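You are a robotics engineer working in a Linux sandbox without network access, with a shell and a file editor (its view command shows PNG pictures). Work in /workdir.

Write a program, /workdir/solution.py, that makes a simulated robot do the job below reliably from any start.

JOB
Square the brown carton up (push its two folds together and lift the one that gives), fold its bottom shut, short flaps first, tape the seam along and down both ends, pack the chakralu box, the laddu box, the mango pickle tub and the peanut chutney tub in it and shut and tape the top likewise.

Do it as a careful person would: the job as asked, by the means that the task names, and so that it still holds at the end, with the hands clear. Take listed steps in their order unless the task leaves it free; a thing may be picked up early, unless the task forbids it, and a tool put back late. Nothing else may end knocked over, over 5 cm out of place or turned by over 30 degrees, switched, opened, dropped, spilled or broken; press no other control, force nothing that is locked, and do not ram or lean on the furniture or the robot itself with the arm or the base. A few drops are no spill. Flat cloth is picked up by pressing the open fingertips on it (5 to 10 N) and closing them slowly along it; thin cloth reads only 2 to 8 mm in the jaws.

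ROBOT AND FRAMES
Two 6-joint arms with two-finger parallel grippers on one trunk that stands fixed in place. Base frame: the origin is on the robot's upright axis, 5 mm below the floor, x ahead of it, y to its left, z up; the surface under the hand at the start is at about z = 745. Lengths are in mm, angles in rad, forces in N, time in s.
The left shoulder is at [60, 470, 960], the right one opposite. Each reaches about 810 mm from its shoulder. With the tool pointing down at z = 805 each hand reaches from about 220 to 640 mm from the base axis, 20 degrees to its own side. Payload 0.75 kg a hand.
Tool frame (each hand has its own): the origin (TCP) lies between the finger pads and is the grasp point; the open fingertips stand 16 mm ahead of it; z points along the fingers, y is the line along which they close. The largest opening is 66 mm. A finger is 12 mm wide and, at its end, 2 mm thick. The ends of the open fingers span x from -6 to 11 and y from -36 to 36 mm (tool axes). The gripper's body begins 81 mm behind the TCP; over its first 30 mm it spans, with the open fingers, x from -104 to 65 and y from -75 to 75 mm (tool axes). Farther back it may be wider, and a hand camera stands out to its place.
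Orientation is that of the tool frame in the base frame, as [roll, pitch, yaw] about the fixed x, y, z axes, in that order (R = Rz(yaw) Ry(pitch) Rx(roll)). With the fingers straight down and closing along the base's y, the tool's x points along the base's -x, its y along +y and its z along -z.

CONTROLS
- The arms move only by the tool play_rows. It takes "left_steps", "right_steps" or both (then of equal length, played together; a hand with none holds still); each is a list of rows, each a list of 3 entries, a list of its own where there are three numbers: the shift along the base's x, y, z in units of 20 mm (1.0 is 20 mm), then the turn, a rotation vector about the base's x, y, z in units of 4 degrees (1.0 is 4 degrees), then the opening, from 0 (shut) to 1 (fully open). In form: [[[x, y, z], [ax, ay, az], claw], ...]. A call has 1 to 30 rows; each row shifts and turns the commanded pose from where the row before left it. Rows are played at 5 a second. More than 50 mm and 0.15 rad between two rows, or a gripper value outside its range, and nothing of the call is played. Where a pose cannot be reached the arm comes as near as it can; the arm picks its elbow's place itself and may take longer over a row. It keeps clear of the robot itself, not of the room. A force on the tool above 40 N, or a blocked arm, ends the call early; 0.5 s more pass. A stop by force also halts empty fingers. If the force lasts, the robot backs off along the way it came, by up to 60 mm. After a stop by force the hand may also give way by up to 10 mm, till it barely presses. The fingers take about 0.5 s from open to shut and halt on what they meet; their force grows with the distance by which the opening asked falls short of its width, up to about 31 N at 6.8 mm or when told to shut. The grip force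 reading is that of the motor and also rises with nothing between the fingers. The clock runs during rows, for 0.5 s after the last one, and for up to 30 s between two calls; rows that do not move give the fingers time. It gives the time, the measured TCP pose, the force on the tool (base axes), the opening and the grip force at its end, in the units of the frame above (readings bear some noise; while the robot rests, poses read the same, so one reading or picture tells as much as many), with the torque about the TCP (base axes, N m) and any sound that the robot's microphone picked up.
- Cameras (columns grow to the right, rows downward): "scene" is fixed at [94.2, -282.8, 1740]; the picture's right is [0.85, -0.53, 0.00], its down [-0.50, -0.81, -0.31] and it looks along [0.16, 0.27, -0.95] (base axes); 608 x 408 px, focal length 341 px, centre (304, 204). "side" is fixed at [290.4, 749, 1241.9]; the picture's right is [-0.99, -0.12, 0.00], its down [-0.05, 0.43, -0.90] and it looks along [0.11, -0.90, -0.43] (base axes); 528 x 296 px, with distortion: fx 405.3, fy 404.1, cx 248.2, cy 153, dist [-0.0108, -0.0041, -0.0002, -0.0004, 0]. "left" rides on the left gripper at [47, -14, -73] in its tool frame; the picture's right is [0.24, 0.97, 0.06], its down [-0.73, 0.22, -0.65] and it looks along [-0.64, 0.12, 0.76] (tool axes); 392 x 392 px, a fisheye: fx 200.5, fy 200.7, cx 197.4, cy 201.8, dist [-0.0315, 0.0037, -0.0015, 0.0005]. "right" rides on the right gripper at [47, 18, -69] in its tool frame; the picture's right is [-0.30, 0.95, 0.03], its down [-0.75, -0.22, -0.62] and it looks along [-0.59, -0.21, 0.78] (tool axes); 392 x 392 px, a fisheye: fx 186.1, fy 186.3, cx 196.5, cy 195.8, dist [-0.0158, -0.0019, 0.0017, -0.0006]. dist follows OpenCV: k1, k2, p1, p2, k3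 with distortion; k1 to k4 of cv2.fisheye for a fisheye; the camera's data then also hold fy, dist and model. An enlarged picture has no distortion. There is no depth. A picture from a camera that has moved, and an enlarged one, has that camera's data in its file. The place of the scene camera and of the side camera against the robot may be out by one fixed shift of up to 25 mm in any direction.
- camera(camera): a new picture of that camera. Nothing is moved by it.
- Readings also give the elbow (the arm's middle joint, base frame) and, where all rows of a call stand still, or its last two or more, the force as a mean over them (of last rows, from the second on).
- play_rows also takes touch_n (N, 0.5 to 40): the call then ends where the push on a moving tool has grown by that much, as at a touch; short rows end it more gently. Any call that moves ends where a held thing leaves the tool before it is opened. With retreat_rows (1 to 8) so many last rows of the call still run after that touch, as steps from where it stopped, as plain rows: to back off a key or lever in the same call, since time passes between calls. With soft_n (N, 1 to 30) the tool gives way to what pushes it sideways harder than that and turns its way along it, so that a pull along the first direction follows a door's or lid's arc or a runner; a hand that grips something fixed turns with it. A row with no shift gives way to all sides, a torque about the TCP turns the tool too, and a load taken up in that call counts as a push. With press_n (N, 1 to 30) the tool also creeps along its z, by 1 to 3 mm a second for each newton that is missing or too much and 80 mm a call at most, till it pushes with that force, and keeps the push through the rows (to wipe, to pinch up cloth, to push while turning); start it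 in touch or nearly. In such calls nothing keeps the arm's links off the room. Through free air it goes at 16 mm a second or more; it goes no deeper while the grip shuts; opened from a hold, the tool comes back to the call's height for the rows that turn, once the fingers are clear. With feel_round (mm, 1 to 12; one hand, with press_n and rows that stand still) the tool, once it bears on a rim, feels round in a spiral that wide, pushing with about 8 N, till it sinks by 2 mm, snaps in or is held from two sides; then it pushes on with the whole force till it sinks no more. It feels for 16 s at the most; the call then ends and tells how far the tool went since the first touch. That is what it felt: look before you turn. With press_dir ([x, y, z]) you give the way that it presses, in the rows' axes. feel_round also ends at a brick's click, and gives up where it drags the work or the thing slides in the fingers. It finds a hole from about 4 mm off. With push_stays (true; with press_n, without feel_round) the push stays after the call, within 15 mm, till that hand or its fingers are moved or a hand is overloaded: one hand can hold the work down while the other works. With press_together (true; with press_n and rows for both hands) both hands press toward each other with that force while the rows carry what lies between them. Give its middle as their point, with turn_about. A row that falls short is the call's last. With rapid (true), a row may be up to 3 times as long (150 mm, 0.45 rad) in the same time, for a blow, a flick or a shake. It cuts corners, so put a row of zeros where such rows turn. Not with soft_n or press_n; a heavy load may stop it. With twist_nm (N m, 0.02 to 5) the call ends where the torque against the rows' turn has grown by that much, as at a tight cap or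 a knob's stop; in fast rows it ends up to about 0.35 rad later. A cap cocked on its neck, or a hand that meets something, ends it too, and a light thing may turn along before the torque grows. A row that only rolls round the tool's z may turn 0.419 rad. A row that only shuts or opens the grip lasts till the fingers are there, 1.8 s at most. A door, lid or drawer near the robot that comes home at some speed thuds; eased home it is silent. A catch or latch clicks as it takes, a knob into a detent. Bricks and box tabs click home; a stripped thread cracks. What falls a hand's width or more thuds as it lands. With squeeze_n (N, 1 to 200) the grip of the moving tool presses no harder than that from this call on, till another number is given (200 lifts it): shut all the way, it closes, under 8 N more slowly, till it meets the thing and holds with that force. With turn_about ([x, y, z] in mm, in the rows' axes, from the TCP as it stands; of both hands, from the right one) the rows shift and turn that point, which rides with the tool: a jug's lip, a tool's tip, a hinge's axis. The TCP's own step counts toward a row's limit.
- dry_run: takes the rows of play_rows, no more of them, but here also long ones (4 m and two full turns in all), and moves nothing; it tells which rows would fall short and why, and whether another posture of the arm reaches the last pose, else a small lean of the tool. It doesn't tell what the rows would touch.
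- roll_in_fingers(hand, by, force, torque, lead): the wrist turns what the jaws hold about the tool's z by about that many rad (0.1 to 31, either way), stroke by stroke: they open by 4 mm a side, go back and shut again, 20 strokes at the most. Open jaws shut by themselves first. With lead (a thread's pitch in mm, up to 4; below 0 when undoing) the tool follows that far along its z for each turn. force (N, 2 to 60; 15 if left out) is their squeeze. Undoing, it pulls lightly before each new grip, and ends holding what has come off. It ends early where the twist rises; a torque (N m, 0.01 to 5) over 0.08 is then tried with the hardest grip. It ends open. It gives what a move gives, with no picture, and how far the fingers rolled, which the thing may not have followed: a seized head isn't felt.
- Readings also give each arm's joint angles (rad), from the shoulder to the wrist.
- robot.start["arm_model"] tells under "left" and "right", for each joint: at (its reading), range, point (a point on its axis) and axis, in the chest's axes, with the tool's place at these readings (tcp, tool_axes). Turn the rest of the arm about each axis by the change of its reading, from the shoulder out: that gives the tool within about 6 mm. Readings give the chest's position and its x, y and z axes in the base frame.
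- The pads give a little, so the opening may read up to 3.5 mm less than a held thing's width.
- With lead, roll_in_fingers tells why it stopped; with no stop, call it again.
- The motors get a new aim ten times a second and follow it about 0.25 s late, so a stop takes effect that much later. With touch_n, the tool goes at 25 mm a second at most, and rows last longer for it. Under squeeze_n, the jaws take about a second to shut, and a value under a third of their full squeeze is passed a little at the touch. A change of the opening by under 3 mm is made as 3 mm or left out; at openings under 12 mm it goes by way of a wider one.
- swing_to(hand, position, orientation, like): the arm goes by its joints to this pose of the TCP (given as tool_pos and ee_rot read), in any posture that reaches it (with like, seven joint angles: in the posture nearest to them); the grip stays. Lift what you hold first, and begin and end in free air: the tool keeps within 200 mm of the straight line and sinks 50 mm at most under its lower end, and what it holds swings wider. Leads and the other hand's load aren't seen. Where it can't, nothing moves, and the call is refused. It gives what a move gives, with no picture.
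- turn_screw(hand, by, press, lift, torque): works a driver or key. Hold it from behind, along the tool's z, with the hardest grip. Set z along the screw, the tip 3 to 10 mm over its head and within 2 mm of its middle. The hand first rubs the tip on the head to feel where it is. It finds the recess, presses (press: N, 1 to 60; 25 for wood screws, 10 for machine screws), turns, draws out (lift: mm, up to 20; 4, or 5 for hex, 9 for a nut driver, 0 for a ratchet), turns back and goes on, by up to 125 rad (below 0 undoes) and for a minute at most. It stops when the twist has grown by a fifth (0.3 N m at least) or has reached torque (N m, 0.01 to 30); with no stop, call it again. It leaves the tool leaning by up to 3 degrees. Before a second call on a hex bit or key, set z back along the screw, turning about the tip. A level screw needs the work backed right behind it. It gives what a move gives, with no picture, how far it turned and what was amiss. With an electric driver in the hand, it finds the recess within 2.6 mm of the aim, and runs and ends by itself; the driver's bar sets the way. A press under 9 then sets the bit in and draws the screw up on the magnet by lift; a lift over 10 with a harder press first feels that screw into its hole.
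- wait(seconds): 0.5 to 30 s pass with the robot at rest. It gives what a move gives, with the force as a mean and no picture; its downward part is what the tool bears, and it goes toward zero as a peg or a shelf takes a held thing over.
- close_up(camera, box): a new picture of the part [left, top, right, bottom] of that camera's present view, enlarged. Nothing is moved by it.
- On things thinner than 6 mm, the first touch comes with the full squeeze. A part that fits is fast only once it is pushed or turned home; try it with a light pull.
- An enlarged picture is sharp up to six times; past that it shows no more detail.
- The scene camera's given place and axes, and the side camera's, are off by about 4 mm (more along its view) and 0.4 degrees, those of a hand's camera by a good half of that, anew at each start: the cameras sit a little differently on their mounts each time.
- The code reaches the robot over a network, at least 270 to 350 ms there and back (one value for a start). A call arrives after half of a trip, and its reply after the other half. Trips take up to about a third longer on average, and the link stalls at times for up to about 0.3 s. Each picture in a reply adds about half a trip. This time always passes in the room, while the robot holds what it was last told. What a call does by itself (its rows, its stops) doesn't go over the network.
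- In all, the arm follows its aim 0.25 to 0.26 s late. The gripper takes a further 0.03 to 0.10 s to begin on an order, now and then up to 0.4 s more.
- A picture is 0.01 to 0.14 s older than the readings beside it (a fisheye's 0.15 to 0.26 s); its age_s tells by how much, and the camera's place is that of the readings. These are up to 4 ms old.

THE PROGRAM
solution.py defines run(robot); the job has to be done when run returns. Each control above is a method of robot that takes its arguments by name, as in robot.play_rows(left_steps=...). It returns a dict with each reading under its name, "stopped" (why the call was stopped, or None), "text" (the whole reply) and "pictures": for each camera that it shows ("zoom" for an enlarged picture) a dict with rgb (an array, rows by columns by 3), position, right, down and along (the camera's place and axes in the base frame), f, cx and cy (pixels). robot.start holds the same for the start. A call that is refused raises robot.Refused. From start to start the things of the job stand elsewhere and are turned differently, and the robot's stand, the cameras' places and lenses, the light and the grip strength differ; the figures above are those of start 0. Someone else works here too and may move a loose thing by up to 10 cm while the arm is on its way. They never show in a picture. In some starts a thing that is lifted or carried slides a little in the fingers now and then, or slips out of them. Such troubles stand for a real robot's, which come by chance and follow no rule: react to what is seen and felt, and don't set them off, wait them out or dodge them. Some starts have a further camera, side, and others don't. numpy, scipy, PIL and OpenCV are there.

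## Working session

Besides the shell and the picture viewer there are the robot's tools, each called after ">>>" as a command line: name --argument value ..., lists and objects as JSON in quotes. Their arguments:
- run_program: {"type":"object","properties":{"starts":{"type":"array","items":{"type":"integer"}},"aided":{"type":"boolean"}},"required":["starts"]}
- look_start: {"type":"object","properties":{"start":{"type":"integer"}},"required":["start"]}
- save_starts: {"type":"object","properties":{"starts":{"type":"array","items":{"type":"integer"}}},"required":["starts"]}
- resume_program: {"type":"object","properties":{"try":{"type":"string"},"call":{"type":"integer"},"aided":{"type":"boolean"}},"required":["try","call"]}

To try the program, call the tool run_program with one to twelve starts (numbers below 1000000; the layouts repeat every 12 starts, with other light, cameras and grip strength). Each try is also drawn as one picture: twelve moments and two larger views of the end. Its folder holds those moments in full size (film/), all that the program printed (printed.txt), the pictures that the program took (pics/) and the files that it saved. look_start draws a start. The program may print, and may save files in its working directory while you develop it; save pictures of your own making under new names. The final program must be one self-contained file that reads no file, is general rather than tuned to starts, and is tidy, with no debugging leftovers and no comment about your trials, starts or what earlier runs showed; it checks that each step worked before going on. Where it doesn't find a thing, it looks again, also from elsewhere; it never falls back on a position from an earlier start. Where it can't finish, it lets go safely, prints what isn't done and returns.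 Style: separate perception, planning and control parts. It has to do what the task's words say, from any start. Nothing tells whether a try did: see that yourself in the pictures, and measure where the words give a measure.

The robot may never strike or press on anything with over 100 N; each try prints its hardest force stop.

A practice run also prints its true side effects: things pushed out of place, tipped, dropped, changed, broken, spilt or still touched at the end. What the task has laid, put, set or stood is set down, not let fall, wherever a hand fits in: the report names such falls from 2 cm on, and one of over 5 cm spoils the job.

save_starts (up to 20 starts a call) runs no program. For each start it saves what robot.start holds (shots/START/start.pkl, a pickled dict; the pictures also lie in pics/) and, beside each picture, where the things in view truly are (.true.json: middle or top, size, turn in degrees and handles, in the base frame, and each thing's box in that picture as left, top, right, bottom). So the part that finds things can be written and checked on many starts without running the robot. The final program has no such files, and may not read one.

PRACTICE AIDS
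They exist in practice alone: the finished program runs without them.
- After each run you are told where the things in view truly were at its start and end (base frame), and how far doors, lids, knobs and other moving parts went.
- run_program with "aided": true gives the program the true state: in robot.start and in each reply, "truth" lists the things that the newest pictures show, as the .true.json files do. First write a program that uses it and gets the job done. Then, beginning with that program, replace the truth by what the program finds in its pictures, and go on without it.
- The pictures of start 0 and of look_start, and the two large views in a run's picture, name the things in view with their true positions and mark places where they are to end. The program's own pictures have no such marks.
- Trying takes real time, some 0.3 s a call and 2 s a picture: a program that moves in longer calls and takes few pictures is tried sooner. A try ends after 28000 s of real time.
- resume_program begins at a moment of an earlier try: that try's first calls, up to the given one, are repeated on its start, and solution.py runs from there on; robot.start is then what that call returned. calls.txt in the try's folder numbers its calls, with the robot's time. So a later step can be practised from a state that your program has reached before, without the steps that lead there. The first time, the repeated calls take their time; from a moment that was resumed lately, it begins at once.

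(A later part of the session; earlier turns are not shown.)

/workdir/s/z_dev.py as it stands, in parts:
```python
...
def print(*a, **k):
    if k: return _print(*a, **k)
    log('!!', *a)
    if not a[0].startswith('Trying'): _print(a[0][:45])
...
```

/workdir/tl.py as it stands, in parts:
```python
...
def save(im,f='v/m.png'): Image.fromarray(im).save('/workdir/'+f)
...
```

View /workdir/runs/105_start89/film.png

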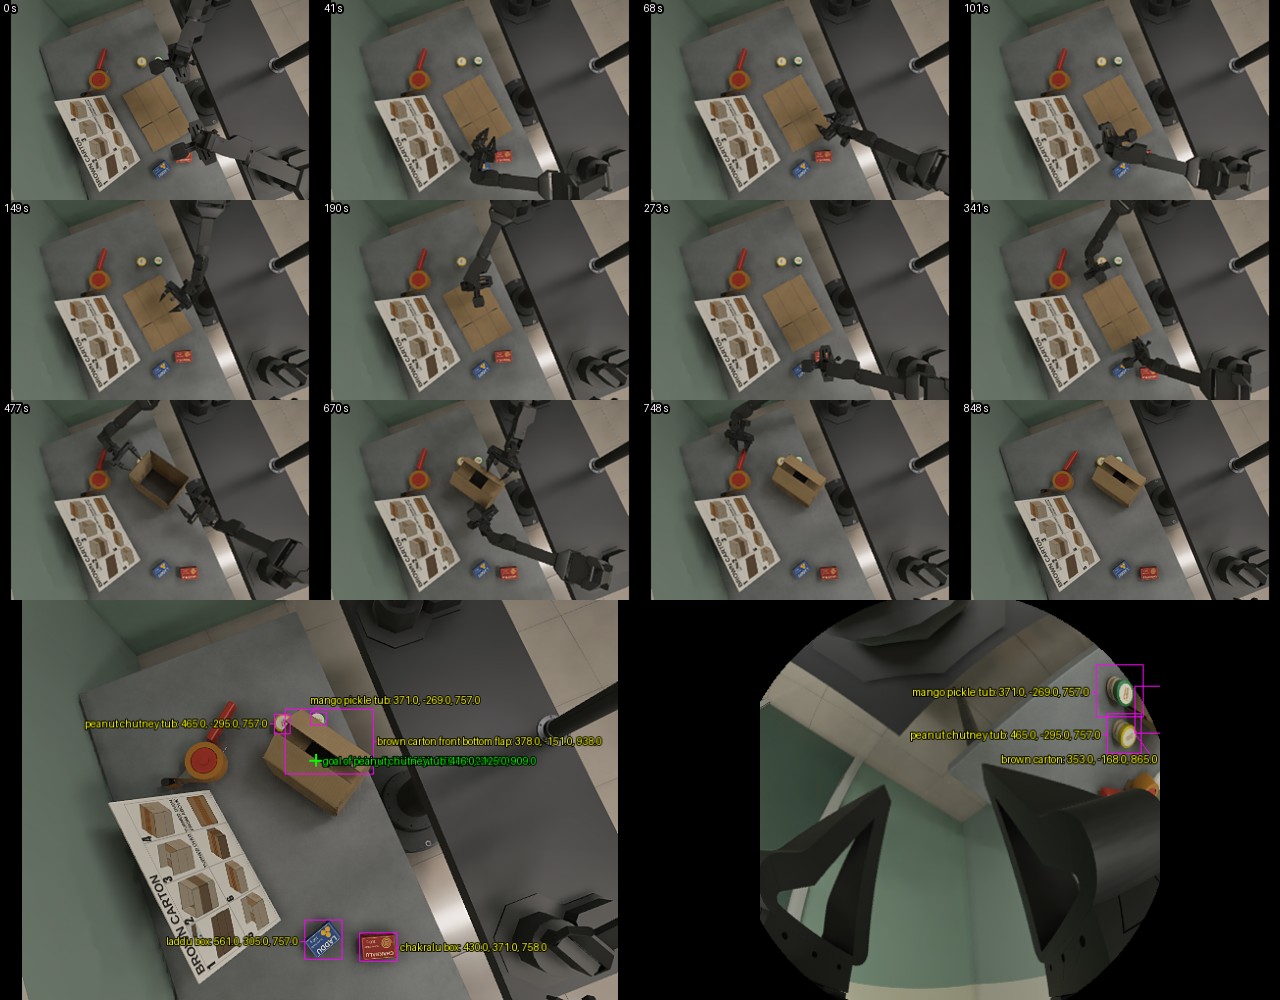

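View /workdir/runs/105_start93/film.png

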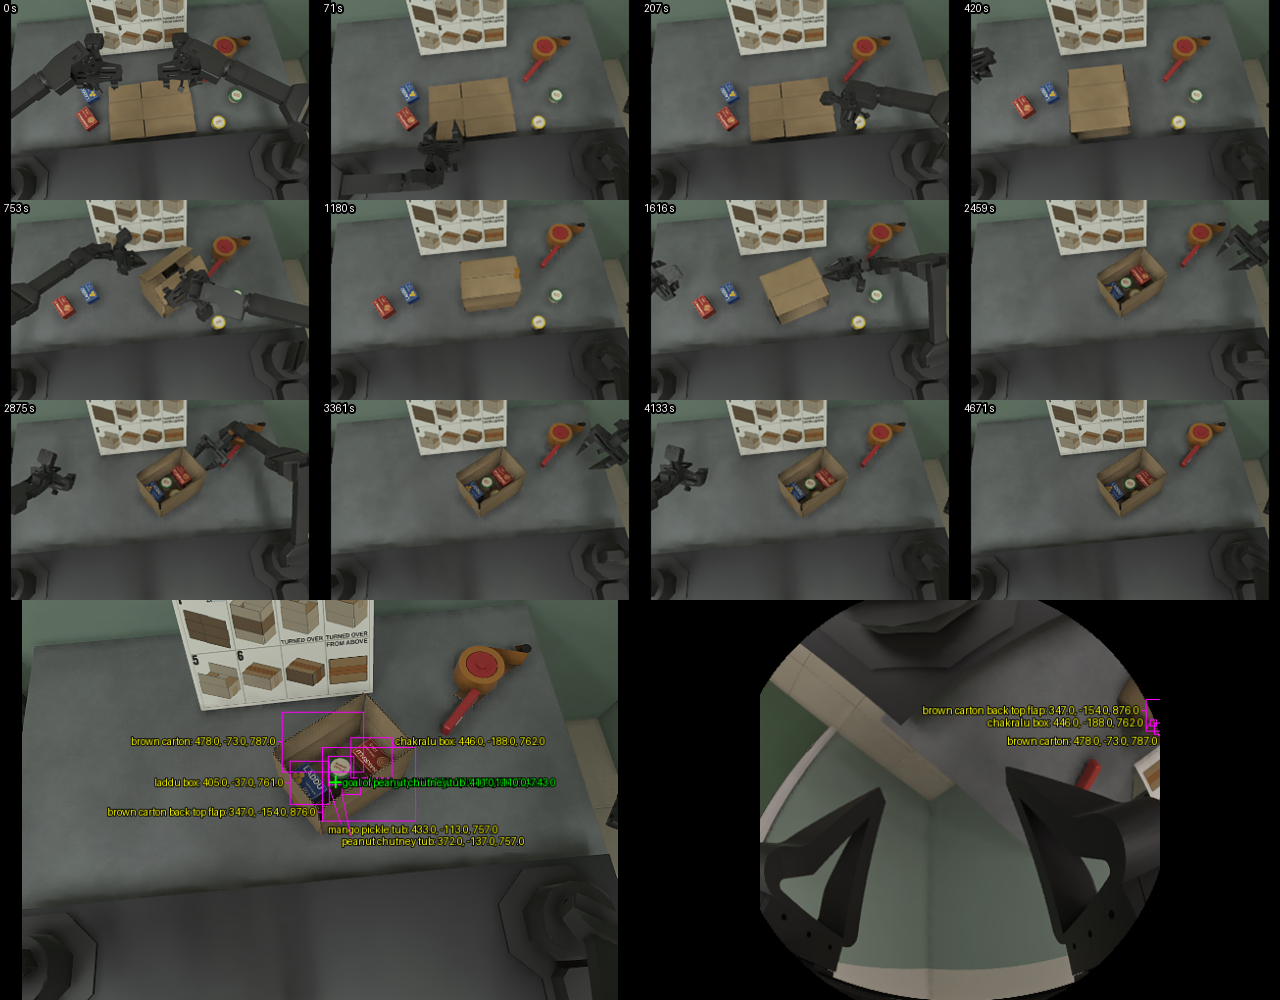

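```bash
cd /workdir; ls runs/105_start89 runs/105_start93; ls runs/105_start93/pics | wc -l; tail -5 runs/105_start89/calls.txt | cut -c1-300; cat s/f_strokes.py | sed -n 1,120p
```

```text
runs/105_start89:
calls.txt
film
film.png
pics
printed.txt
solution.py

runs/105_start93:
calls.txt
film
film.png
pics
printed.txt
solution.py
682
345 840.1 s close_up
346 844.8 s play_rows
347 845.8 s swing_to
348 846.9 s play_rows
349 847.9 s swing_to
# A stroke is a function that gives named phases of poses. The hand travels freely to the first pose, and straight from there on.

def fingertips(place, pointing, closing, grip=0.0):
    """The pose that has the middle of the fingertips at this place."""
    axes = tool_axes(pointing, closing)
    return Pose(place - axes @ Pose.TIP, axes, grip)


def squaring(end, skew, slant, v, drift, rise, sign):
    """Told from the middle of the wall that lies on the table. At end 1 the fingertips push into the fold that gives and lift it,
    at end -1 they hold against the other fold, then step up on the upper wall and bend the carton well past square, as it springs back."""
    def tip(u, z, force=(0, 0, 0), lean=30):
        if end < 0:
            pose = fingertips((u, v, z), (sin(lean), 0, -cos(lean)), sign * X)
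        else:  # across the fold, as the fingertips' thin side would be pinched in it
            pose = fingertips((u - 1.7 + 8.5 * cos(lean), v, z + 0.25 - 8.5 * sin(lean)), (-sin(lean), 0, -cos(lean)), -Y)
        return pose.but(push=(Pose.TIP, force @ pose.axes))

    def fold(t, down=0):
        late, force = np.interp(t, [30, 80], [0, 1]), end * X * np.interp(t, [8, 20, 50, 80], [14, 9, 3.5, 0])
        if end < 0:
            return tip(drift * late - 111.5, 2, force, 30 + 7 * late)
        return tip(drift * late + 111.5 + WIDTH * cos(t), WIDTH * sin(t) + 2 - down, force)

    def top(t, down):
        return tip(drift + 22 + WIDTH * cos(t), WIDTH * sin(t) + 2 * CARD - down, lean=slant).moved(-(v + 30) * Y)

    u, z = (-111.5, 3.2) if end < 0 else (111.5 + WIDTH * cos(skew), WIDTH * sin(skew) + 0.8 + rise)
    out = -128 if end < 0 else 274
    phases = {'ready': [tip(out, 70)], 'lower': [tip(out, 10 + 2 * end)], 'hover': [tip(out, z + 14)], 'level': [tip(u + 14 * end, z), tip(u + 6 * end, z)],
              'squeeze': [tip(u, z, force * end * X) for force in (2, 4, 6)] + [fold(skew + 2)] * 4,
              'lift': [fold(max(t, skew)) for t in range(10, 36, 5)], 'raise': [fold(max(t, skew)) for t in range(40, 86, 5)]}
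    if end < 0:
        step = [tip(drift - 135, 30, lean=37), tip(drift - 145, 178, lean=30), top(91, -18)]
        bend = [top(t, np.interp(t, [102, 120], [14, 7])) for t in range(90, 139, 6)]
        return {**phases, 'step up': step, 'lean on': [top(85, -5), top(85, 14)], 'bend': bend,
                'leave': [top(t, -1) for t in range(135, 89, -5)] + [top(86, -40)]}
    return {**phases, 'hold': [fold(85, 14)], 'bend': [fold(90, 13), fold(96, 11), fold(102, 8), fold(108, 5), fold(104, -20), fold(85, -45)]}


def moving_carton(carton, goal, roll, lift):
    """The stages of the carton's way to the goal, on which it is lifted so far and rolled so far about its length."""
    table, lying, stages = carton.solid().lowest(), rot(UP, -carton.yaw) @ carton.axes, [carton]
    for t in np.linspace(0, 1, 3 + abs(roll) // 10):
        axes = rot(UP, carton.yaw + wrap(goal.yaw - carton.yaw) * t * t) @ rot(X, roll * t) @ lying
        stages.append(carton.but(origin=carton.origin + (goal.origin - carton.origin) * min(1.0, 2 * t), axes=axes).rested(table + lift))
    return stages + [stages[-1].rested(table)]


def clasping(stages, end, height, pair, lean, away):
    """Open fingertips press on a short wall and go with the carton through the stages. They grip only when nearly head-on."""
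    spot = np.clip(stages[0].axes[2] + stages[-1].axes[2], -1, 1)[1:] * (34, height - 18 * abs(sin(pair)))

    def pose(carton, gap):
        length, closing = carton.axes[:, 0], carton.axes @ vec(0, cos(pair), sin(pair))
        across = np.cross(closing, length)
        axes = tool_axes(across * np.clip((away * np.cross(UP, length) - lean * UP) @ across, -lean, lean) - end * length, closing)
        corner = vec(np.clip(-30 * end * axes[:, 0] @ length, -6, 6), 0, 16)
        return Pose(carton.point((end * (END + gap), *spot)) - axes @ corner, axes, 1.0)

    return {'ready': [pose(stages[0], 22)], 'press': [pose(stages[0], -10)], 'carry': [pose(stage, -10) for stage in stages[1:]],
            'leave': [pose(stages[-1], 20)]}


def beside_flap(which, angle, radius, off):
    """The distance from the carton's middle, and the height, of a point so far up a flap and so far off its outer side."""
    reach, height = (END, SHORT_HINGE) if which in (LEFT, RIGHT) else (SIDE, LONG_HINGE)
    return reach - CARD / 2 - radius * sin(angle) + off * cos(angle), height + radius * cos(angle) + off * sin(angle)


def folding_a_short_flap(end, sign, sway):
    def pose(angle, off):
        u, z = beside_flap(RIGHT, angle, np.interp(angle, [0, 135], [38, 33]), 3.8 + off)
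        lean = np.interp(angle, [0, 135], [42, 20])
        return fingertips((end * u, 0, z), (-end * sin(lean), sway, -cos(lean)), (sign, 0, 0))

    return {'ready': [pose(0, 16)], 'fold': [pose(angle, -4 * (angle > 100)) for angle in np.linspace(0, 135, 13)],
            'leave': [pose(angle, 0) for angle in (120, 105, 90, 60)] + [pose(60, 25)]}


def wedging_the_short_flaps():
    """The open fingers go down between the short flaps' edges; that holds these down, and the carton by them."""
    def pose(z, grip):
        return fingertips((0, -29, z), (0, 0.1, -1), X, grip)

    return {'ready': [pose(110, 0.9)], 'lower': [pose(60, 0.9)], 'wedge': [pose(21, 0.9)], 'leave': [pose(150, 0.4)]}


def folding_the_far_flap(sign, sway):
    def pose(angle, off=0):
        v, z = beside_flap(FAR, angle, 62, 4.8 + off)
        return fingertips((-80, v, z), (0.8, np.interp(angle, [0, 60], [-0.25, 0]) + sway, -0.6), (0, sign, 0))

    return {'ready': [pose(0, 15)], 'fold': [pose(angle) for angle in range(0, 91, 10)] + [pose(90, -15)],
            'leave': [pose(angle) for angle in (90, 75, 60, 45)] + [pose(45, 20)]}


def folding_the_near_flap(sign):
    def pose(angle, off=0):
        v, z = beside_flap(NEAR, angle, np.interp(angle, [10, 45], [35, 62]), 6.8 + off)
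        return fingertips((-50, -v, z), (0, 0.6, -0.8), (sign, 0, 0), 1.0)

    return {'ready': [pose(0, 15)], 'touch': [pose(0)], 'fold': [pose(angle) for angle in range(10, 91, 10)] + [pose(90, -15)],
            'leave': [pose(angle) for angle in (90, 75, 60, 45)] + [pose(45, 25)]}


def bracing_the_far_wall(sign, sway):
    def pose(gap):
        return fingertips((-50, SIDE + 1 + gap, 43), (0.72, sway, -0.55), (0, sign, 0))

    return {'ready': [pose(20)], 'touch': [pose(0)], 'leave': [pose(20)]}


def holding_the_flaps_down(sign, sway):
    """First a finger presses on each long flap. Once these are taped at the other end, the hand presses beside the seam."""
    def both(z, grip):
        return fingertips((-75, 0, z), rot(UP, sway) @ vec(0.9, 0, -0.43), rot(UP, sway) @ Y * sign, grip)

    def beside(z):
        return fingertips((-45, 55, z), (0.54, -0.6, -0.58), (0.6 * sign, 0.54 * sign, 0))
```

```bash
cd /workdir && sed -n 255,349p runs/105_start89/calls.txt | awk '{printf "%s:%s:%s ", $1,$2,$4} END{print ""}'; ls runs/105_start89/pics | grep png | tail -40 | tr '\n' ' '; cat s/e_room.py
```

```text
255:640.9:close_up 256:641.6:close_up 257:646.2:play_rows 258:650.4:play_rows 259:651.5:play_rows 260:655.4:play_rows 261:659.0:play_rows 262:659.3:close_up 263:661.1:play_rows 264:662.8:play_rows 265:665.0:play_rows 266:667.5:play_rows 267:670.1:play_rows 268:672.6:play_rows 269:674.8:play_rows 270:677.1:play_rows 271:679.5:play_rows 272:681.8:play_rows 273:684.6:play_rows 274:700.4:wait 275:704.9:play_rows 276:708.7:play_rows 277:712.3:play_rows 278:716.0:play_rows 279:719.4:play_rows 280:723.3:play_rows 281:726.9:play_rows 282:727.2:close_up 283:728.0:close_up 284:739.9:play_rows 285:743.7:play_rows 286:744.1:close_up 287:745.6:wait 288:745.9:camera 289:747.9:play_rows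 290:750.5:play_rows 291:751.8:wait 292:752.2:camera 293:754.2:play_rows 294:755.9:play_rows 295:757.2:wait 296:758.4:play_rows 297:760.7:play_rows 298:762.3:play_rows 299:763.7:play_rows 300:765.6:play_rows 301:769.3:play_rows 302:772.7:play_rows 303:773.1:close_up 304:779.7:play_rows 305:780.8:swing_to 306:781.8:play_rows 307:782.8:swing_to 308:783.2:close_up 309:783.8:close_up 310:789.6:play_rows 311:790.6:swing_to 312:791.7:play_rows 313:792.7:swing_to 314:793.1:close_up 315:793.7:close_up 316:799.3:play_rows 317:800.3:swing_to 318:801.4:play_rows 319:802.5:swing_to 320:802.8:close_up 321:803.5:close_up 322:808.7:play_rows 323:809.7:swing_to 324:810.8:play_rows 325:811.8:swing_to 326:812.2:close_up 327:812.8:close_up 328:818.5:play_rows 329:819.6:swing_to 330:820.6:play_rows 331:821.8:swing_to 332:822.1:close_up 333:822.7:close_up 334:827.3:play_rows 335:828.4:swing_to 336:829.4:play_rows 337:830.5:swing_to 338:830.8:close_up 339:831.4:close_up 340:836.1:play_rows 341:837.1:swing_to 342:838.2:play_rows 343:839.2:swing_to 344:839.5:close_up 345:840.1:close_up 346:844.8:play_rows 347:845.8:swing_to 348:846.9:play_rows 349:847.9:swing_to 
159_zoom.png 160_zoom.png 161_zoom.png 164_zoom.png 166_left.png 169_left.png 180_zoom.png 185_zoom.png 226_zoom.png 234_zoom.png 240_zoom.png 254_zoom.png 259_zoom.png 269_zoom.png 279_zoom.png 280_zoom.png 285_zoom.png 302_zoom.png 303_zoom.png 309_zoom.png 331_zoom.png 332_zoom.png 335_zoom.png 337_right.png 342_right.png 353_zoom.png 358_zoom.png 359_zoom.png 365_zoom.png 366_zoom.png 371_zoom.png 372_zoom.png 377_zoom.png 378_zoom.png 383_zoom.png 384_zoom.png 389_zoom.png 390_zoom.png 396_zoom.png 397_zoom.png # ====================================================================== planning

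class Way:
    """A stroke as one hand is to make it: named phases of poses that are told in a frame, and the joints' path through them."""

    def __init__(self, hand, frame, phases, loose=()):
        self.hand, self.frame, self.phases, self.loose = hand, frame, phases, loose
        self.path, self.swept, self.gap, self.ease, self.blockers = None, None, 12.0, 0.0, set()

    def poses(self, *phases):
        return [self.frame.outer(pose) for phase in phases or self.phases for pose in self.phases.get(phase, ())]

    def hemmed(self, gaps):
        """Takes note of the least gap to each thing. A loose thing that is in the way can be set aside."""
        self.blockers |= {name for name in self.loose if gaps.get(name, 99) < 3}
        self.gap = min([self.gap] + [gap for name, gap in gaps.items() if name not in self.blockers])

    @property
    def lifts(self):
        return self.poses('lift')[-1].origin[2] > self.poses('reach')[0].origin[2] + 10

    @property
    def possible(self):
        return self.gap > 0 and self.ease > 0

    @property
    def merit(self):
        return min(self.gap, 60 * self.ease) + 0.3 * (self.gap + 30 * self.ease) - 7 * len(self.blockers) - 50 * (not self.possible)


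class Room:
    """What the arms have to keep clear of, and ways round it."""
    MARGIN = 14.0
    SAFE_FRONT, SAFE_SPAN = 430.0, 440.0  # from so far ahead, and up to so far aside, what slips from the fingers stays on the table
    STAND = Boxes(block((0, 0, 740), (188, 700, 95)) + block((60, 470, 900), (60, 60, 100)) + block((60, -470, 900), (60, 60, 100)))
    SWEEP = vec(600, 600, 450, 200, 220, 120)

    def __init__(self, hands):
        self.hands, self.things, self.loose = hands, {}, {'tape gun', *GOODS}
        self.table = TABLE + 65  # keeps the arms above the things till these and the table have been found
        self.random = np.random.default_rng(0)

    def solids(self, *without):
        solids = {'stand': self.STAND, 'table': Boxes(block((500, 0, self.table - 300), (900, 1400, 300)))}
        solids.update((name, thing.solid()) for name, thing in self.things.items())
        return {name: solid for name, solid in solids.items() if name not in without}

    @contextlib.contextmanager
    def meanwhile(self, name, value):
        before = getattr(self, name)
        setattr(self, name, value)
        try:
            yield
        finally:
            setattr(self, name, before)

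    def leaving(self, *names):
        """Meanwhile, ways are planned round these things instead of through their places."""
        return self.meanwhile('loose', self.loose - set(names))

    def wary(self):
        """Meanwhile, the arms keep above whatever may lie unseen on the table."""
        return self.meanwhile('table', TABLE + 100)

    @staticmethod
    def gaps(balls, solids):
        """Each solid's distance from a set of balls, or from each of many sets."""
        return {name: (solid.distance(balls[..., :3]) - balls[..., 3]).min(-1) for name, solid in solids.items()}

    def gauge(self, hand):
        """A function that tells for postures of the arm how far it is from the other arm, from each thing and from its own axis."""
        solids, other = self.solids(), self.hands[hand is self.hands[0]].balls()[0]

        def gaps(postures):
            balls = hand.balls(postures)
            squares = (balls[..., :3] ** 2).sum(-1, keepdims=True) + (other[:, :3] ** 2).sum(-1) - 2 * balls[..., :3] @ other[:, :3].T
            _, wrist, _, waist, _, tool = hand.arm.links(postures)
            columns = [(np.sqrt(np.abs(squares)) - other[:, 3] - balls[..., 3:]).min((1, 2)) - 8, *self.gaps(balls, solids).values(),
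                       ((wrist - hand.arm.shoulder) * waist[..., 0]).sum(1) - 60]
            if hand.held:
                columns.append(self.MARGIN + 40 * hand.arm.reserve(postures, hand.held))
            if isinstance(hand.held, Gun):  # it would pivot in the fingers if its axle did not stay level
                columns.append(self.MARGIN + 11 - 100 * np.abs(tool[:, 2] @ hand.held.axes[:, 2]))
            return np.column_stack(columns)

        return gaps

    @staticmethod
    def paths(hand, poses):
        """Each run of the joints that takes the tool straight from pose to pose, with the jaws' openings along it."""
        stops = poses[:1] + [stop for a, b in zip(poses, poses[1:]) for stop in a.towards(b, a.strides(b, 20, 6))]
        for first in hand.arm.postures(stops[0]):
            path = [first]
            for stop in stops:
                q = hand.solve(stop, path[-1])
                if q is None or np.abs(q - path[-1]).max() > 0.45 or abs(q[4]) < 0.12:
                    break
                path.append(q)
            else:
                yield np.array(path[1:]), np.array([stop.grip for stop in stops])

    def choose(self, hand, frame, stroke, *choices, touching=('carton',), takes=None, sweeps=np.zeros((0, 4))):
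        """The best way to make a stroke. Each of the choices lists values for one of its arguments, the preferred ones first.
        The stroke may touch some things, take one of them along, or move one through the balls that it sweeps."""
        best, best_score = None, -np.inf
        solids, others = self.solids(), self.solids('table', *touching)
        for picks in sorted(itertools.product(*map(enumerate, choices)), key=lambda picks: sum(k for k, _ in picks)):
            cost = 0.4 * sum(k for k, _ in picks)
            if best_score > 15 - cost:
                break
            phases = stroke(*(value for _, value in picks))
            for path, grips in self.paths(hand, Way(hand, frame, phases).poses()):
                way, balls = Way(hand, frame, phases, self.loose), hand.arm.balls(path, hand.width if hand.held else grips[0] * OPENING)
                held = way.poses('reach')[0].inner(takes) if takes else hand.held
                cargo = hand.arm.carried(path[grips == 0], held.balls()) if held else [sweeps]
                way.path, way.swept = path, np.vstack([*balls, *cargo])
                reserve = hand.arm.reserve(path[grips == 0], held) if takes and way.lifts else hand.arm.reserve(path, hand.held)
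                way.ease = min(0.35, hand.arm.margin(path), np.abs(path[:, 4]).min(), path[:, 2].min() - 0.6, 0.1 + reserve.min() / 3)
                if isinstance(takes, Gun) and way.lifts:  # a wound-up wrist could only be unwound by a somersault of the gun
                    way.ease = min(way.ease, 2.9 - abs(path[-1, 3] + path[-1, 5]))
                way.hemmed(self.gaps(way.swept, others))
                way.hemmed(self.gaps(balls[0], solids))
                way.hemmed({} if 'table' in touching else self.gaps(np.vstack(balls), {'table': solids['table']}))
                score = way.merit - cost - 0.3 * np.abs(path[0] - hand.aim).sum()
                if score > best_score:
                    best, best_score = way, score
        if best is None or not best.possible:
            raise NoRoom(f'the {hand.name} hand has no room or reach for {stroke.__name__.replace("_", " ")}')
        return best

    @staticmethod
    def arch(hand, start, goal, rise):
        """The joints' run that takes the tool up, over and down from one posture to the other, and tilts a load no more than need be.
        Where the wrist is straight at the goal, the run ends just short of it."""
        a, b = hand.arm.tool(start), hand.arm.tool(goal)
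        twist = wrap(2 * math.degrees(math.atan2(*Rotation.from_matrix(b.axes @ a.axes.T).as_quat()[2:])))
        tilt, (low, high) = rotvec(rot(UP, -twist) @ b.axes @ a.axes.T), sorted([a.origin[2], b.origin[2]])
        for turn in (twist, twist - math.copysign(360, twist)):
            poses = [a] + [Frame(np.minimum(a.origin + (b.origin - a.origin) * t + UP * rise, (np.inf, np.inf, max(high, low + rise))),
                                 rot(UP, turn * t) @ from_rotvec(tilt * t) @ a.axes) for t in np.linspace(0, 1, 13)] + [b]
            run = [start]
            for stop in (stop for near, far in zip(poses, poses[1:]) for stop in near.towards(far, near.strides(far, 15, 3))):
                q = hand.solve(stop, run[-1])
                if q is None or abs(q[4]) < 0.04 or np.abs(q - run[-1]).max() > 0.6:
                    break
                run.append(q)
            miss = run[-1] - goal
            if np.abs(miss if goal[4] else [*miss[:3], miss[4], miss[3] + miss[5]]).max() < 0.12:
                return run
        return []

    def ferries(self, hand, goal):
        """Runs of the joints that take a load to the goal, first those that keep it low and well over the table.
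        The gun may go by a posture that has its axle level and the wrist straight, which can swing over there."""
        def risk(run):
            _, _, place, _, _, tool = hand.arm.links(np.array(run))
            x, y, z = (place + tool @ hand.held.point(hand.held.MASS)).T
            return (z - self.table + 5 * np.maximum(np.abs(y) - self.SAFE_SPAN, 0) + 3 * np.maximum(self.SAFE_FRONT - x, 0)).sum()

        hubs, runs = [], []
        if isinstance(hand.held, Gun):
            x, _, z = hand.held.axes[:, 2]
            hubs = [np.r_[np.radians([waist, lean, 90 + slope - lean, 0, 0]), sign * math.acos(min(1.0, abs(z * sin(slope) / (x * cos(slope)))))]
                    for slope, lean in ((33, 3), (30, 8), (24, 8)) for waist in (0, 10, 20, -14) for sign in (1, -1)]
        for rise in range(0, 300, 25):
            halves = [(self.arch(hand, hand.aim, hub, rise), self.arch(hand, goal, hub, rise % 75)) for hub in hubs]
            runs += [self.arch(hand, hand.aim, goal, rise)] + [there + back[::-1] for there, back in halves if there and back]
        return sorted(filter(None, runs), key=risk)

    def route(self, hand, goal):
        """The corners of a free way through the joints' space, from the present aim to the goal."""
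        gaps, ends = self.gauge(hand), np.array([hand.aim, goal])
        tight = gaps(ends)[:, None] - 1.0

        def free(*corners):
            postures = np.vstack([np.linspace(a, b, 2 + int(np.linalg.norm((b - a) * self.SWEEP) / 15))[1:] for a, b in zip(corners, corners[1:])])
            away = np.linalg.norm((postures - ends[:, None]) * self.SWEEP, axis=2, keepdims=True)
            needed = np.minimum((tight + 0.1 * away).min(0), self.MARGIN)
            return all((gaps(postures[k::4]) >= needed[k::4]).all() for k in range(min(4, len(postures))))

        def grow(tree, target):
            branch = min(tree, key=lambda branch: np.linalg.norm((branch[-1] - target) * self.SWEEP))
            share = next((share for share in (1.0, 0.4, 0.15) if free(branch[-1], branch[-1] + (target - branch[-1]) * share)), 0)
            if share:
                tree.append(branch + [branch[-1] + (target - branch[-1]) * share])
            return share == 1.0

        def shortened(path):
            corners = path[:1]
            while len(path) > 1:
                path = path[next((k for k in range(len(path) - 1, 1, -1) if free(path[0], path[k])), 1):]
                corners.append(path[0])
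            return corners

        for run in itertools.chain(self.ferries(hand, goal) if hand.held else (), [[hand.aim]]):
            if run and free(*run, goal):
                return run[1:] + [goal]
        widening = np.minimum(1 + np.arange(150) / 25, 2.5)[:, None, None]
        low = np.maximum(ends.min(0) - widening * vec(0.5, 0.8, 0.6, 0.5, 0.6, 0.4), np.r_[-2.0, -0.9, 0.5, Arm.LOW[3:] + 0.12])
        high = np.minimum(ends.max(0) + widening * vec(0.3, 0.1, 0.6, 0.5, 0.6, 0.4), np.r_[2.0, 1.1, 2.6, Arm.HIGH[3:] - 0.12])
        trees, batches = [[[end]] for end in ends], self.random.uniform(low, high, (150, 40, 6))
        for target in (posture for batch in batches for posture in batch[gaps(batch).min(1) > self.MARGIN]):
            if all([grow(tree, target) for tree in trees]):
                path = shortened(trees[0][-1] + trees[1][-1][-2::-1])
                for _ in range(2):
                    path = shortened([a + (b - a) * k / 4 for a, b in zip(path, path[1:]) for k in range(4)] + path[-1:])[::-1]
                return path[1:]
        raise Failed(f'there is no free way for the {hand.name} arm')

    def escape(self, hand):
        """Postures along the best straight way out, for a hand that has stopped near or on something."""
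        gaps, tool, ways = self.gauge(hand), hand.goal, []
        for direction in (-tool.axes[:, 2], UP, UP - tool.axes[:, 2], X, -X, Y, -Y):
            stops = (hand.solve(tool.moved(unit(direction) * distance), hand.aim) for distance in range(10, 200, 10))
            path = [hand.aim, *itertools.takewhile(lambda q: q is not None, stops)]
            short = np.maximum(self.MARGIN - gaps(np.array(path)).min(1), 0)
            ways.append((short[:short.argmin()].sum() + 20 * short.min(), path[:short.argmin() + 1]))
        return min(ways, key=lambda way: way[0])[1]

    def viewpoints(self, hand, target, count, azimuths=range(0, 360, 45), slopes=(50, 75), distances=(240, 310)):
        """Postures, as unlike as may be, from which the hand's camera looks at the target."""
        found = []
        for azimuth, slope, distance, roll in itertools.product(azimuths, slopes, distances, range(0, 360, 40)):
            sight = rot(UP, azimuth) @ vec(cos(slope), 0, -sin(slope))
            camera = Frame(target - sight * distance, tool_axes(sight, UP) @ rot(UP, roll))
            found += [q for q in hand.arm.postures(camera.outer(hand.calibration.mount.inner(BASE)))
                      if hand.arm.margin(q) > 0.25 and abs(q[4]) > 0.35 and abs(q[3]) < 1.9 and q[2] > 0.8]
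        found = np.reshape(found, (-1, 6))
        found = found[self.gauge(hand)(found).min(1) > 25]
        picked = sorted(found, key=lambda q: np.abs(q - hand.aim).sum())[:1]
        while 0 < len(picked) < min(count, len(found)):
            picked.append(found[np.linalg.norm((found[:, None] - picked) * vec(2, 2, 2, 1, 1, 0.6), axis=2).min(1).argmax()])
        tour = picked[:1]
        while len(picked) > 1:
            tour.append(picked.pop(1 + np.abs(np.array(picked[1:]) - tour[-1]).sum(1).argmin()))
        return tour
```

```bash
cd /workdir && cat fk.py | head -120; cat fm.py
```

```text
# kinematic stand-in for the whole job: python3 fk.py [-v] LAYOUT...
from nl import *
V='-v' in sys.argv
_hem=Way.hemmed; SEEN=[]
def hem(w,g):
    _hem(w,g); w.why=getattr(w,'why',{})|{k.split()[0]:round(float(x)) for k,x in g.items() if x<8}; SEEN.append(w); del SEEN[:-300]
Way.hemmed=hem
_ch=Room.choose
def ch(room,*a,**k):
    SEEN.clear()
    try: return _ch(room,*a,**k)
    except Failed as e: raise NoRoom(str(e)+str([(w.why,round(w.ease,2)) for w in sorted(SEEN,key=lambda w:-w.gap)[:1]]))
Room.choose=ch
_br=Hand.braced; Hand.braced=lambda h,p,n:_br(h,p,n) if h.held else p
class Fake:
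    class Refused(Exception): pass
    def __init__(s,i):
        s.start=pickle.load(open(f'/workdir/shots/{i}/start.pkl','rb')); s.r={k:v for k,v in s.start.items() if k!='pictures'}|dict(stopped=None,text=''); s.n=0; s.t=0
    def bind(s,job): s.job=job; s.h={h.name:h for h in job.rig.hands}; s.told={n:h.told for n,h in s.h.items()}; s.w={}
    def put(s,h,near=None):
        H=s.h[h]; old=np.delete(s.r[h+'_joint angles'],2); q=H.nominal.posture(s.told[h],old if near is None else near)
        if q is None or H.arm.margin(q)<0: print('   OUT OF REACH',h,s.told[h].origin); return
        s.r[h+'_joint angles']=np.insert(q,2,0)
    def done(s,t):
        for h,H in s.h.items():
            if np.abs(np.delete(s.r[h+'_joint angles'],2)-H.aim).max()>0.2: print('   POSTURE',h)
            T=H.nominal.tool(H.aim); s.r.update({h+'_tool_pos':T.origin,h+'_ee_rot':Rotation.from_matrix(T.axes).as_euler('xyz'),h+'_joint angles':np.insert(H.aim,2,0)})
        s.n+=1; s.t+=t+0.35; return dict(s.r,heard='rip '*5)
    def play_rows(s,**kw):
        for h in s.h:
            for d,w,g in kw.get(h+'_steps',[]):
                n=len(kw[h+'_steps']); assert n<=30 and np.linalg.norm(d)<=2.5 and np.linalg.norm(w)*4<=8.59
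                s.told[h]=Frame(s.told[h].origin+np.array(d)*20,from_rotvec(np.radians(w)*4)@s.told[h].axes); s.put(h)
                if g>0: s.w[h]=0
                elif 'squeeze_n' in kw: s.w[h]=21 if kw['squeeze_n']>100 else 53
                s.r[h+'_gripper_width']=max(66*g,s.w.get(h,0))
        return s.done(n/5+0.5)
    def swing_to(s,hand,position,orientation,like):
        s.told[hand]=Frame(position,Rotation.from_euler('xyz',orientation).as_matrix()); s.put(hand,np.delete(like,2)); return s.done(2)
    def wait(s,seconds): return s.done(seconds)
def world(i):
    T=truths(i); c=flat_truth(T); table=c.solid().lowest(); W={'carton':c}
    ex=json.load(open('/workdir/extra.json')).get(str(i),{}); T=ex|T
    for n,g in {'tape gun':Gun(BASE.origin,BASE.axes),**GOODS}.items():
        t=T[n.replace('tape','red tape')]; W[n]=g.moved(t['centre'],t['yaw']).rested(table)
    t=T['carton leaflet']; l=Leaflet(t['centre'],rot(UP,t['yaw'])); W['leaflet']=l.moved(-l.axes[:,1]*81).rested(table)
    return W,table
def setup(i):
    r=Fake(i); job=Job(r); r.bind(job); W,table=world(i); E=job.eyes
    def find(name,*g):
        if name=='carton' and job.todo[0][0].startswith('find'): g=[W[name]]
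        job.things[name]=g[0]; return True
    def locate(name,tries,reach,span,**k): job.things[name]=W[name] if reach>200 else tries[0][1]; return True
    E.find=find; E.locate=locate; E.overhead=E.around=E.from_hand=lambda *a:None; E.moved_things=lambda:[]; E.flap_angles=lambda *f:[80]*len(f); E.taped=lambda *a:True; E.held_gun=lambda h:h.held
    import nl; nl.calibrate=lambda c,s,shots:((c,np.zeros(6),list(shots)),np.ones((1,2)))
    job.rig.feel=lambda steps:job.rig.trace({h:[h.goal.moved(4.5*s)] for h,s in steps.items()},20)
    pf=job.rig.perform
    def perform(ways,phase,*a):
        pf(ways,phase,*a); h=job.right
        h=job.left
        if phase=='lean on': h.joints=h.reach(h.goal.moved(UP*14),h.aim)
        if phase in('step up','lean on','bend','leave') and 'bend' in ways[0].phases and V: print('    arms',phase,job.room.gauge(h)(h.aim[None])[0,0].round())
    job.rig.perform=perform
    job.TRIES=1
    return r,job
def short(n): return n.split()[0]
if __name__=='__main__':
  for i in [int(a) for a in sys.argv[1:] if a.isdigit()]:
    r,job=setup(i); t0=time.time(); print('== layout',i); ap=job.approach; sa=job.shift; bad=[]
    def approach(plan):
        t=time.time(); ways=ap(plan); m=min(w.merit for w in ways)
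        if V or m<9 or time.time()-t>15: print('  ',job.todo[0][0],list(ways[0].phases)[1:3],*['%s %s ease %.2f'%(w.hand.name[0],w.why or '',w.ease) for w in ways],job.carton.origin[:2].round(),round(job.carton.yaw),job.carton.roll,'%.0fs'%(time.time()-t))
        return ways
    def shift(n,g):
        a=job.things[n]; sa(n,g); print('   shifted',n,a.origin[:2].round(),job.things[n].origin[:2].round(),round(job.things[n].yaw-a.yaw),'for',job.todo[0][0])
    job.approach=approach; job.shift=shift
    while job.todo and job.attempt(*job.todo[0]): job.todo.pop(0)
    print('FAILED' if job.todo else '','   calls',r.n,'robot time %.0f'%r.t,'cpu %.0f'%(time.time()-t0))
# fm.py SEED LAYOUT..: stand-in; someone moves the thing under the hand, twice in a job
from fk import *
seed=int(sys.argv[1])
for i in [int(a) for a in sys.argv[2:] if a.isdigit()]:
    r,job=setup(i); rng=np.random.default_rng(seed*100+i); job.TRIES=3; when=set(rng.choice(9,3,replace=False)); K=[0]; hv=job.hover; M=[]; t0=time.time()
    edge={1:290,5:290,11:290,8:260,10:270}.get(i,200)
    def hover(name,plan):
        K[0]+=1
        if K[0]-1 in when:
            job.approach(plan); a=job.things[name]
            for _ in range(200):
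                b=a.moved(rot(UP,rng.uniform(0,360))@X*rng.uniform(70,100))
                if b.rim()[:,0].min()>edge and min(s.distance(b.rim()).min() for s in job.room.solids(name,'table').values())>8 and not job.carton.encloses(b): break
            else: b=a
            job.rig.park(); job.things[name]=b; M.append('%s(%d %d)@%s'%(name[:4],*b.origin[:2],job.todo[0][0][:13]))
            if isinstance(a,Gun) and a.near(job.gun_home,20,10): job.gun_home=b
        return hv(name,plan)
    job.hover=hover
    while job.todo and job.attempt(*job.todo[0]): job.todo.pop(0)
    print('seed',seed,'layout',i,'FAILED' if job.todo else 'ok',*M,'%.0fs'%(time.time()-t0),flush=True)
```

```bash
cd /workdir && cat s/d_eyes.py; cat nl.py | head -60; python3 -c "
from PIL import Image
ims=[Image.open(f'runs/105_start89/pics/{n}.png').convert('RGB') for n in ('335_zoom','353_zoom','358_zoom','359_zoom')]
print([i.size for i in ims])
W=Image.new('RGB',(1400,1000))
for k,i in enumerate(ims):
    i.thumbnail((700,500)); W.paste(i,(700*(k%2),500*(k//2)))
W.save('/tmp/a.png')"
```

```text
class Eyes:
    """Takes pictures, and keeps the room's things where these show them."""
    TILES = [vec(x, y, TABLE) for y in (-400, 0, 400) for x in (640, 330)]

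    def __init__(self, robot, room):
        self.robot, self.room, self.offsets = robot, room, np.zeros(6)
        views = {camera: View(picture) for camera, picture in robot.start['pictures'].items() if camera != 'side'}
        table = np.array([(x, y, TABLE) for x in range(320, 640, 15) for y in range(-500, 450, 15)])
        self.scene, self.greys = views['scene'], {camera: view.grey(table) for camera, view in views.items()}

    def arms(self, laden=True):
        return np.vstack([hand.arm.balls(hand.joints, hand.width, hand.held.balls() + (0, 0, 0, 14) if laden and hand.held else ())[0]
                          for hand in self.room.hands])

    def overhead(self, points, margin):
        """An enlarged view of the scene camera that takes in the points and so many mm round them."""
        scene = nudged(self.scene, self.offsets)
        pixels, margins = scene.project(points), margin * scene.focal / scene.local(points)[:, 2:]
        low = np.clip((pixels - margins).min(0), 0, scene.size - 40)
        box = np.r_[low, np.clip((pixels + margins).max(0), low + 40, scene.size)].round().astype(int).tolist()
        view = View(self.robot.close_up(camera='scene', box=box)['pictures']['zoom'], self.greys['scene'])
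        return nudged(view, self.offsets).but(balls=self.arms())

    def around(self, things, margin=20):
        return self.overhead(np.vstack([thing.rim() for thing in things]), margin)

    def from_hand(self, hand):
        view, camera = View(self.robot.camera(camera=hand.name)['pictures'][hand.name], self.greys[hand.name]), hand.calibration.camera(hand.joints)
        return view.but(origin=camera.origin, axes=camera.axes, balls=self.arms())

    def screened(self, view, name):
        return view.but(screens=list(self.room.solids(name, 'table').values()))

    def locate(self, name, tries, reach, span, sure=0.55):
        """Seeks a thing so far from, and so much turned against, the guess of each (view, guess).
        Tells whether it was found, with so large a share of its outline."""
        best, surest = None, sure
        for view, guess in ((view, shaded) for view, guess in tries for shaded in guess.shadings()):
            view = self.screened(view, name)
            guess = search(view, guess.turnings(span), reach)
            values, ((found, sought),) = fit(lambda values: (guess.varied(values), [view]), guess.spread)
            thing = guess.varied(values)
            if found / (sought + 10) > surest and thing.is_told_by(view.edges(thing, thing.shape().marks(thing.grain), 2).marks):
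                best, surest = thing, found / (sought + 10)
        if best:
            self.room.things[name] = best
        return best is not None

    def find(self, name, *guesses):
        """Looks for a thing where it is guessed to be, then farther round."""
        for reach, span, sure in ((40, 12, 0.55), (150, 180, 0.78)):
            view = self.around(guesses, reach + 15)
            if self.locate(name, [(view, guess) for guess in guesses], reach, span, sure):
                return True
        return False

    def find_leaflet(self, table):
        """Looks for the leaflet behind the work. It matters only as something to keep clear of."""
        guess = Leaflet((690, 0, table), rot(UP, -90))
        self.locate('leaflet', [(self.overhead(vec(720, 0, 850)[None], 420), guess)], 280, 180, sure=0.35)

    def scan(self, name, guesses, tiles):
        """Looks for a thing in each (middle, view) of the tiles."""
        tries = [(view, guess.moved((middle - guess.origin) * (1, 1, 0))) for middle, view in tiles for guess in guesses]
        return self.locate(name, tries, 260, 180)

    def tiles(self):
        return [(middle, self.overhead(middle[None], 300)) for middle in self.TILES]

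    def moved_things(self):
        """The names of the things that no longer seem to be where they were."""
        things = {name: thing for name, thing in self.room.things.items() if not isinstance(thing, Leaflet)}
        view, names = self.around(things.values()), []
        for name, thing in things.items():
            sights = (self.screened(view, name).edges(shaded, thing.shape().marks(thing.grain), 2) for shaded in thing.shadings())
            if all(len(edges.marks) < 0.6 * (edges.sought - 12) for edges in sights):
                names.append(name)
        return names

    def flap_angles(self, *flaps):
        """For each of these flaps of the carton, the angle at which its free edges show best."""
        carton, angles = self.room.things['carton'], range(-12, 101, 2)
        view = self.around([carton], 40)
        light = np.log(cv2.GaussianBlur(view.rgb.sum(-1), (0, 0), 0.7) + 0.15)
        rough = np.clip(cv2.morphologyEx(light, cv2.MORPH_GRADIENT, np.ones((3, 3))) / 0.3, 0, 1)

        def shows(flap, angle):
            marks = [(flap, 0, u, 1, 0) for u in np.linspace(-1, 1, 31)] + [(flap, 1, u, r, 0) for u in (-1, 1) for r in np.linspace(-0.4, 0.9, 6)]
            shape = carton.folded(flap, angle).shape()
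            points = shape.at(np.array(marks))
            seen = view.sees(points) & (shape.hit(view.origin, points - view.origin) > 0.991)
            return view.sample(rough, view.project(points)[None])[0, seen].sum() / (seen.sum() + 6)

        return [max(angles, key=lambda angle: shows(flap, angle)) for flap in flaps]

    def taped(self, view, places):
        """Whether the view shows tape at all these places of the carton's middle line: it is more orange than the card beside it."""
        points = self.room.things['carton'].point(np.array(places) + np.multiply.outer((-10, 10, -45, 45), Y)[:, None])
        red, _, blue = np.moveaxis(view.sample(cv2.blur(view.rgb, (5, 5)), view.project(points)), -1, 0) + 1e-3
        orange = (red - blue) * red / blue
        seen = view.sees(points.reshape(-1, 3)).reshape(4, -1)
        if seen[:2].any(0).mean() < 0.6 or not seen[2:].any():
            raise Failed('the tape could not be seen')
        return bool((orange[:2][seen[:2]] > 1.5 * np.median(orange[2:][seen[2:]])).all())

    def held_gun(self, hand):
        """The gun as it now sits in the fingers, told in the tool's frame."""
        def seated(values):
            return nudged(BASE, values + (0, 0, 0, 0, pivot, 0)).outer(gun)

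        tool, view, best, surest = hand.tool, self.from_hand(hand).but(balls=self.arms(laden=False)), None, 0.3
        for pivot, gun in itertools.product((0, 8, -8, 16, -16, 26, -26, 38, -38), hand.held.shadings()):
            values, ((found, sought),) = fit(lambda values: (tool.outer(seated(values)), [view]), (3, 1, 3, 0.5, 8, 1), (24, 12, 6, 3))
            if found / (sought + 1) > surest:
                best, surest = seated(values), found / (sought + 1)
            if surest > 0.6:
                break
        if best is None:
            raise Failed('the tape gun was not seen in the fingers')
        return best
# offline helpers on the new code base
import sys; sys.tracebacklimit=4
import sys, json, pickle, glob, os, time
for _f in sorted(glob.glob('/workdir/s/[a-h]_*.py')): exec(compile(open(_f).read(), _f, 'exec'))
from PIL import Image
np.set_printoptions(precision=1,suppress=True,linewidth=200)
def log(*a): pass
def pic(f):
    d=json.load(open(f[:-4]+'.json')); d['rgb']=np.array(Image.open(f).convert('RGB')); return d
def calls(run):
    out=[]
    with open(run+'/calls.pkl','rb') as f:
        while True:
            try: out.append(pickle.load(f))
            except EOFError: break
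    return out
def truths(i):
    T={}
    for f in glob.glob(f'/workdir/shots/{i}/pics/*.true.json'):
        for t in json.load(open(f))['things']: T[t['name'].replace('brown carton ','')]=t
    for c in calls(f'/workdir/runs/073_start{i}'):
        for t in c[3].get('truth') or []: T[t['name'].replace('brown carton ','')]=t
    return T
PANELS=[f'{s} bottom flap' for s in('front','right','back','left')]+['brown carton','right wall','back wall','left wall']+[f'{s} top flap' for s in('front','right','back','left')]
def flat_truth(T):
    c=Carton((400,0,750),rot(UP,-90)@rot(X,90),2); k=[i for i,n in enumerate(PANELS) if n in T]; b=np.array([T[PANELS[i]]['centre'] for i in k])
    x=least_squares(lambda x:(c.moved(x[:3],x[3]).shape().centres[k]-b).ravel(),np.zeros(4)).x
    return c.moved(x[:3],x[3])
def draw(view,*things,gain=90):
    im=np.clip(view.rgb*gain,0,255).astype(np.uint8).copy()
    for t in things:
        s=t.shape(); m=s.marks(t.grain/2); p=s.at(m); p=p[s.hit(view.origin,p-view.origin)>0.999]
        for u,ok in zip(view.project(p),view.sees(p)):
            if (u>=0).all() and (u<view.size).all(): im[int(u[1]),int(u[0])]=(0,255,255) if ok else (255,0,255)
    return im
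def sheet(ims,cols=3,scale=1,f='v/m.png'):
    ims=[np.dstack([np.uint8(i*255)]*3) if i.ndim==2 else i for i in ims]
    w=max(i.shape[1] for i in ims); h=max(i.shape[0] for i in ims); M=np.zeros((h*-(-len(ims)//cols),w*cols,3),np.uint8)
    for k,i in enumerate(ims): M[k//cols*h:k//cols*h+i.shape[0],k%cols*w:k%cols*w+i.shape[1]]=i
    Image.fromarray(cv2.resize(M,None,fx=scale,fy=scale,interpolation=cv2.INTER_AREA)).save('/workdir/'+f)
def lastrun(k=1): return sorted(glob.glob('/workdir/runs/*'),key=os.path.getmtime)[-k]
GRID=np.array([(x,y,740.) for x in range(320,640,15) for y in range(-500,450,15)])
def readq(r,h):
    A=Arm(1 if h=='left' else -1); q=np.delete(np.array(r[h+'_joint angles'],float),2)
    return A.posture(Frame(r[h+'_tool_pos'],Rotation.from_euler('xyz',r[h+'_ee_rot']).as_matrix()),q)
def pictures(run):
    "(call number, camera, picture, last readings, last truth) of each picture that the program took"
    fs=[f for f in sorted(glob.glob(run+'/pics/*.png'),key=lambda f:int(os.path.basename(f).split('_')[0])) if '/000_' not in f]; out=[]; C=calls(run)
    if not os.path.exists(run+'/pics/000_scene.png'): fs=fs[len(C[0][3]['pictures']):]
    for n,name,kw,r in C:
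        if 'left_tool_pos' in r: last=r
        if name in('camera','close_up'):
            p=dict(next(iter(r['pictures'].values())),file=fs[len(out)]); out.append((n,kw['camera'],p,last,{t['name'].replace('brown carton ',''):t for t in r.get('truth') or []}))
    return out
_G={}
def view_of(p,cam='scene'):
    f=os.path.dirname(p['file'])+f'/000_{cam}.png'
    if not os.path.exists(f): f=f'/workdir/runs/073_start11/pics/000_{cam}.png'
    if f not in _G: _G[f]=View(pic(f)).grey(GRID)
    return View(dict(p,rgb=np.array(Image.open(p['file']).convert('RGB'))),_G[f])
[(608, 408), (608, 408), (608, 408), (608, 408)]
```

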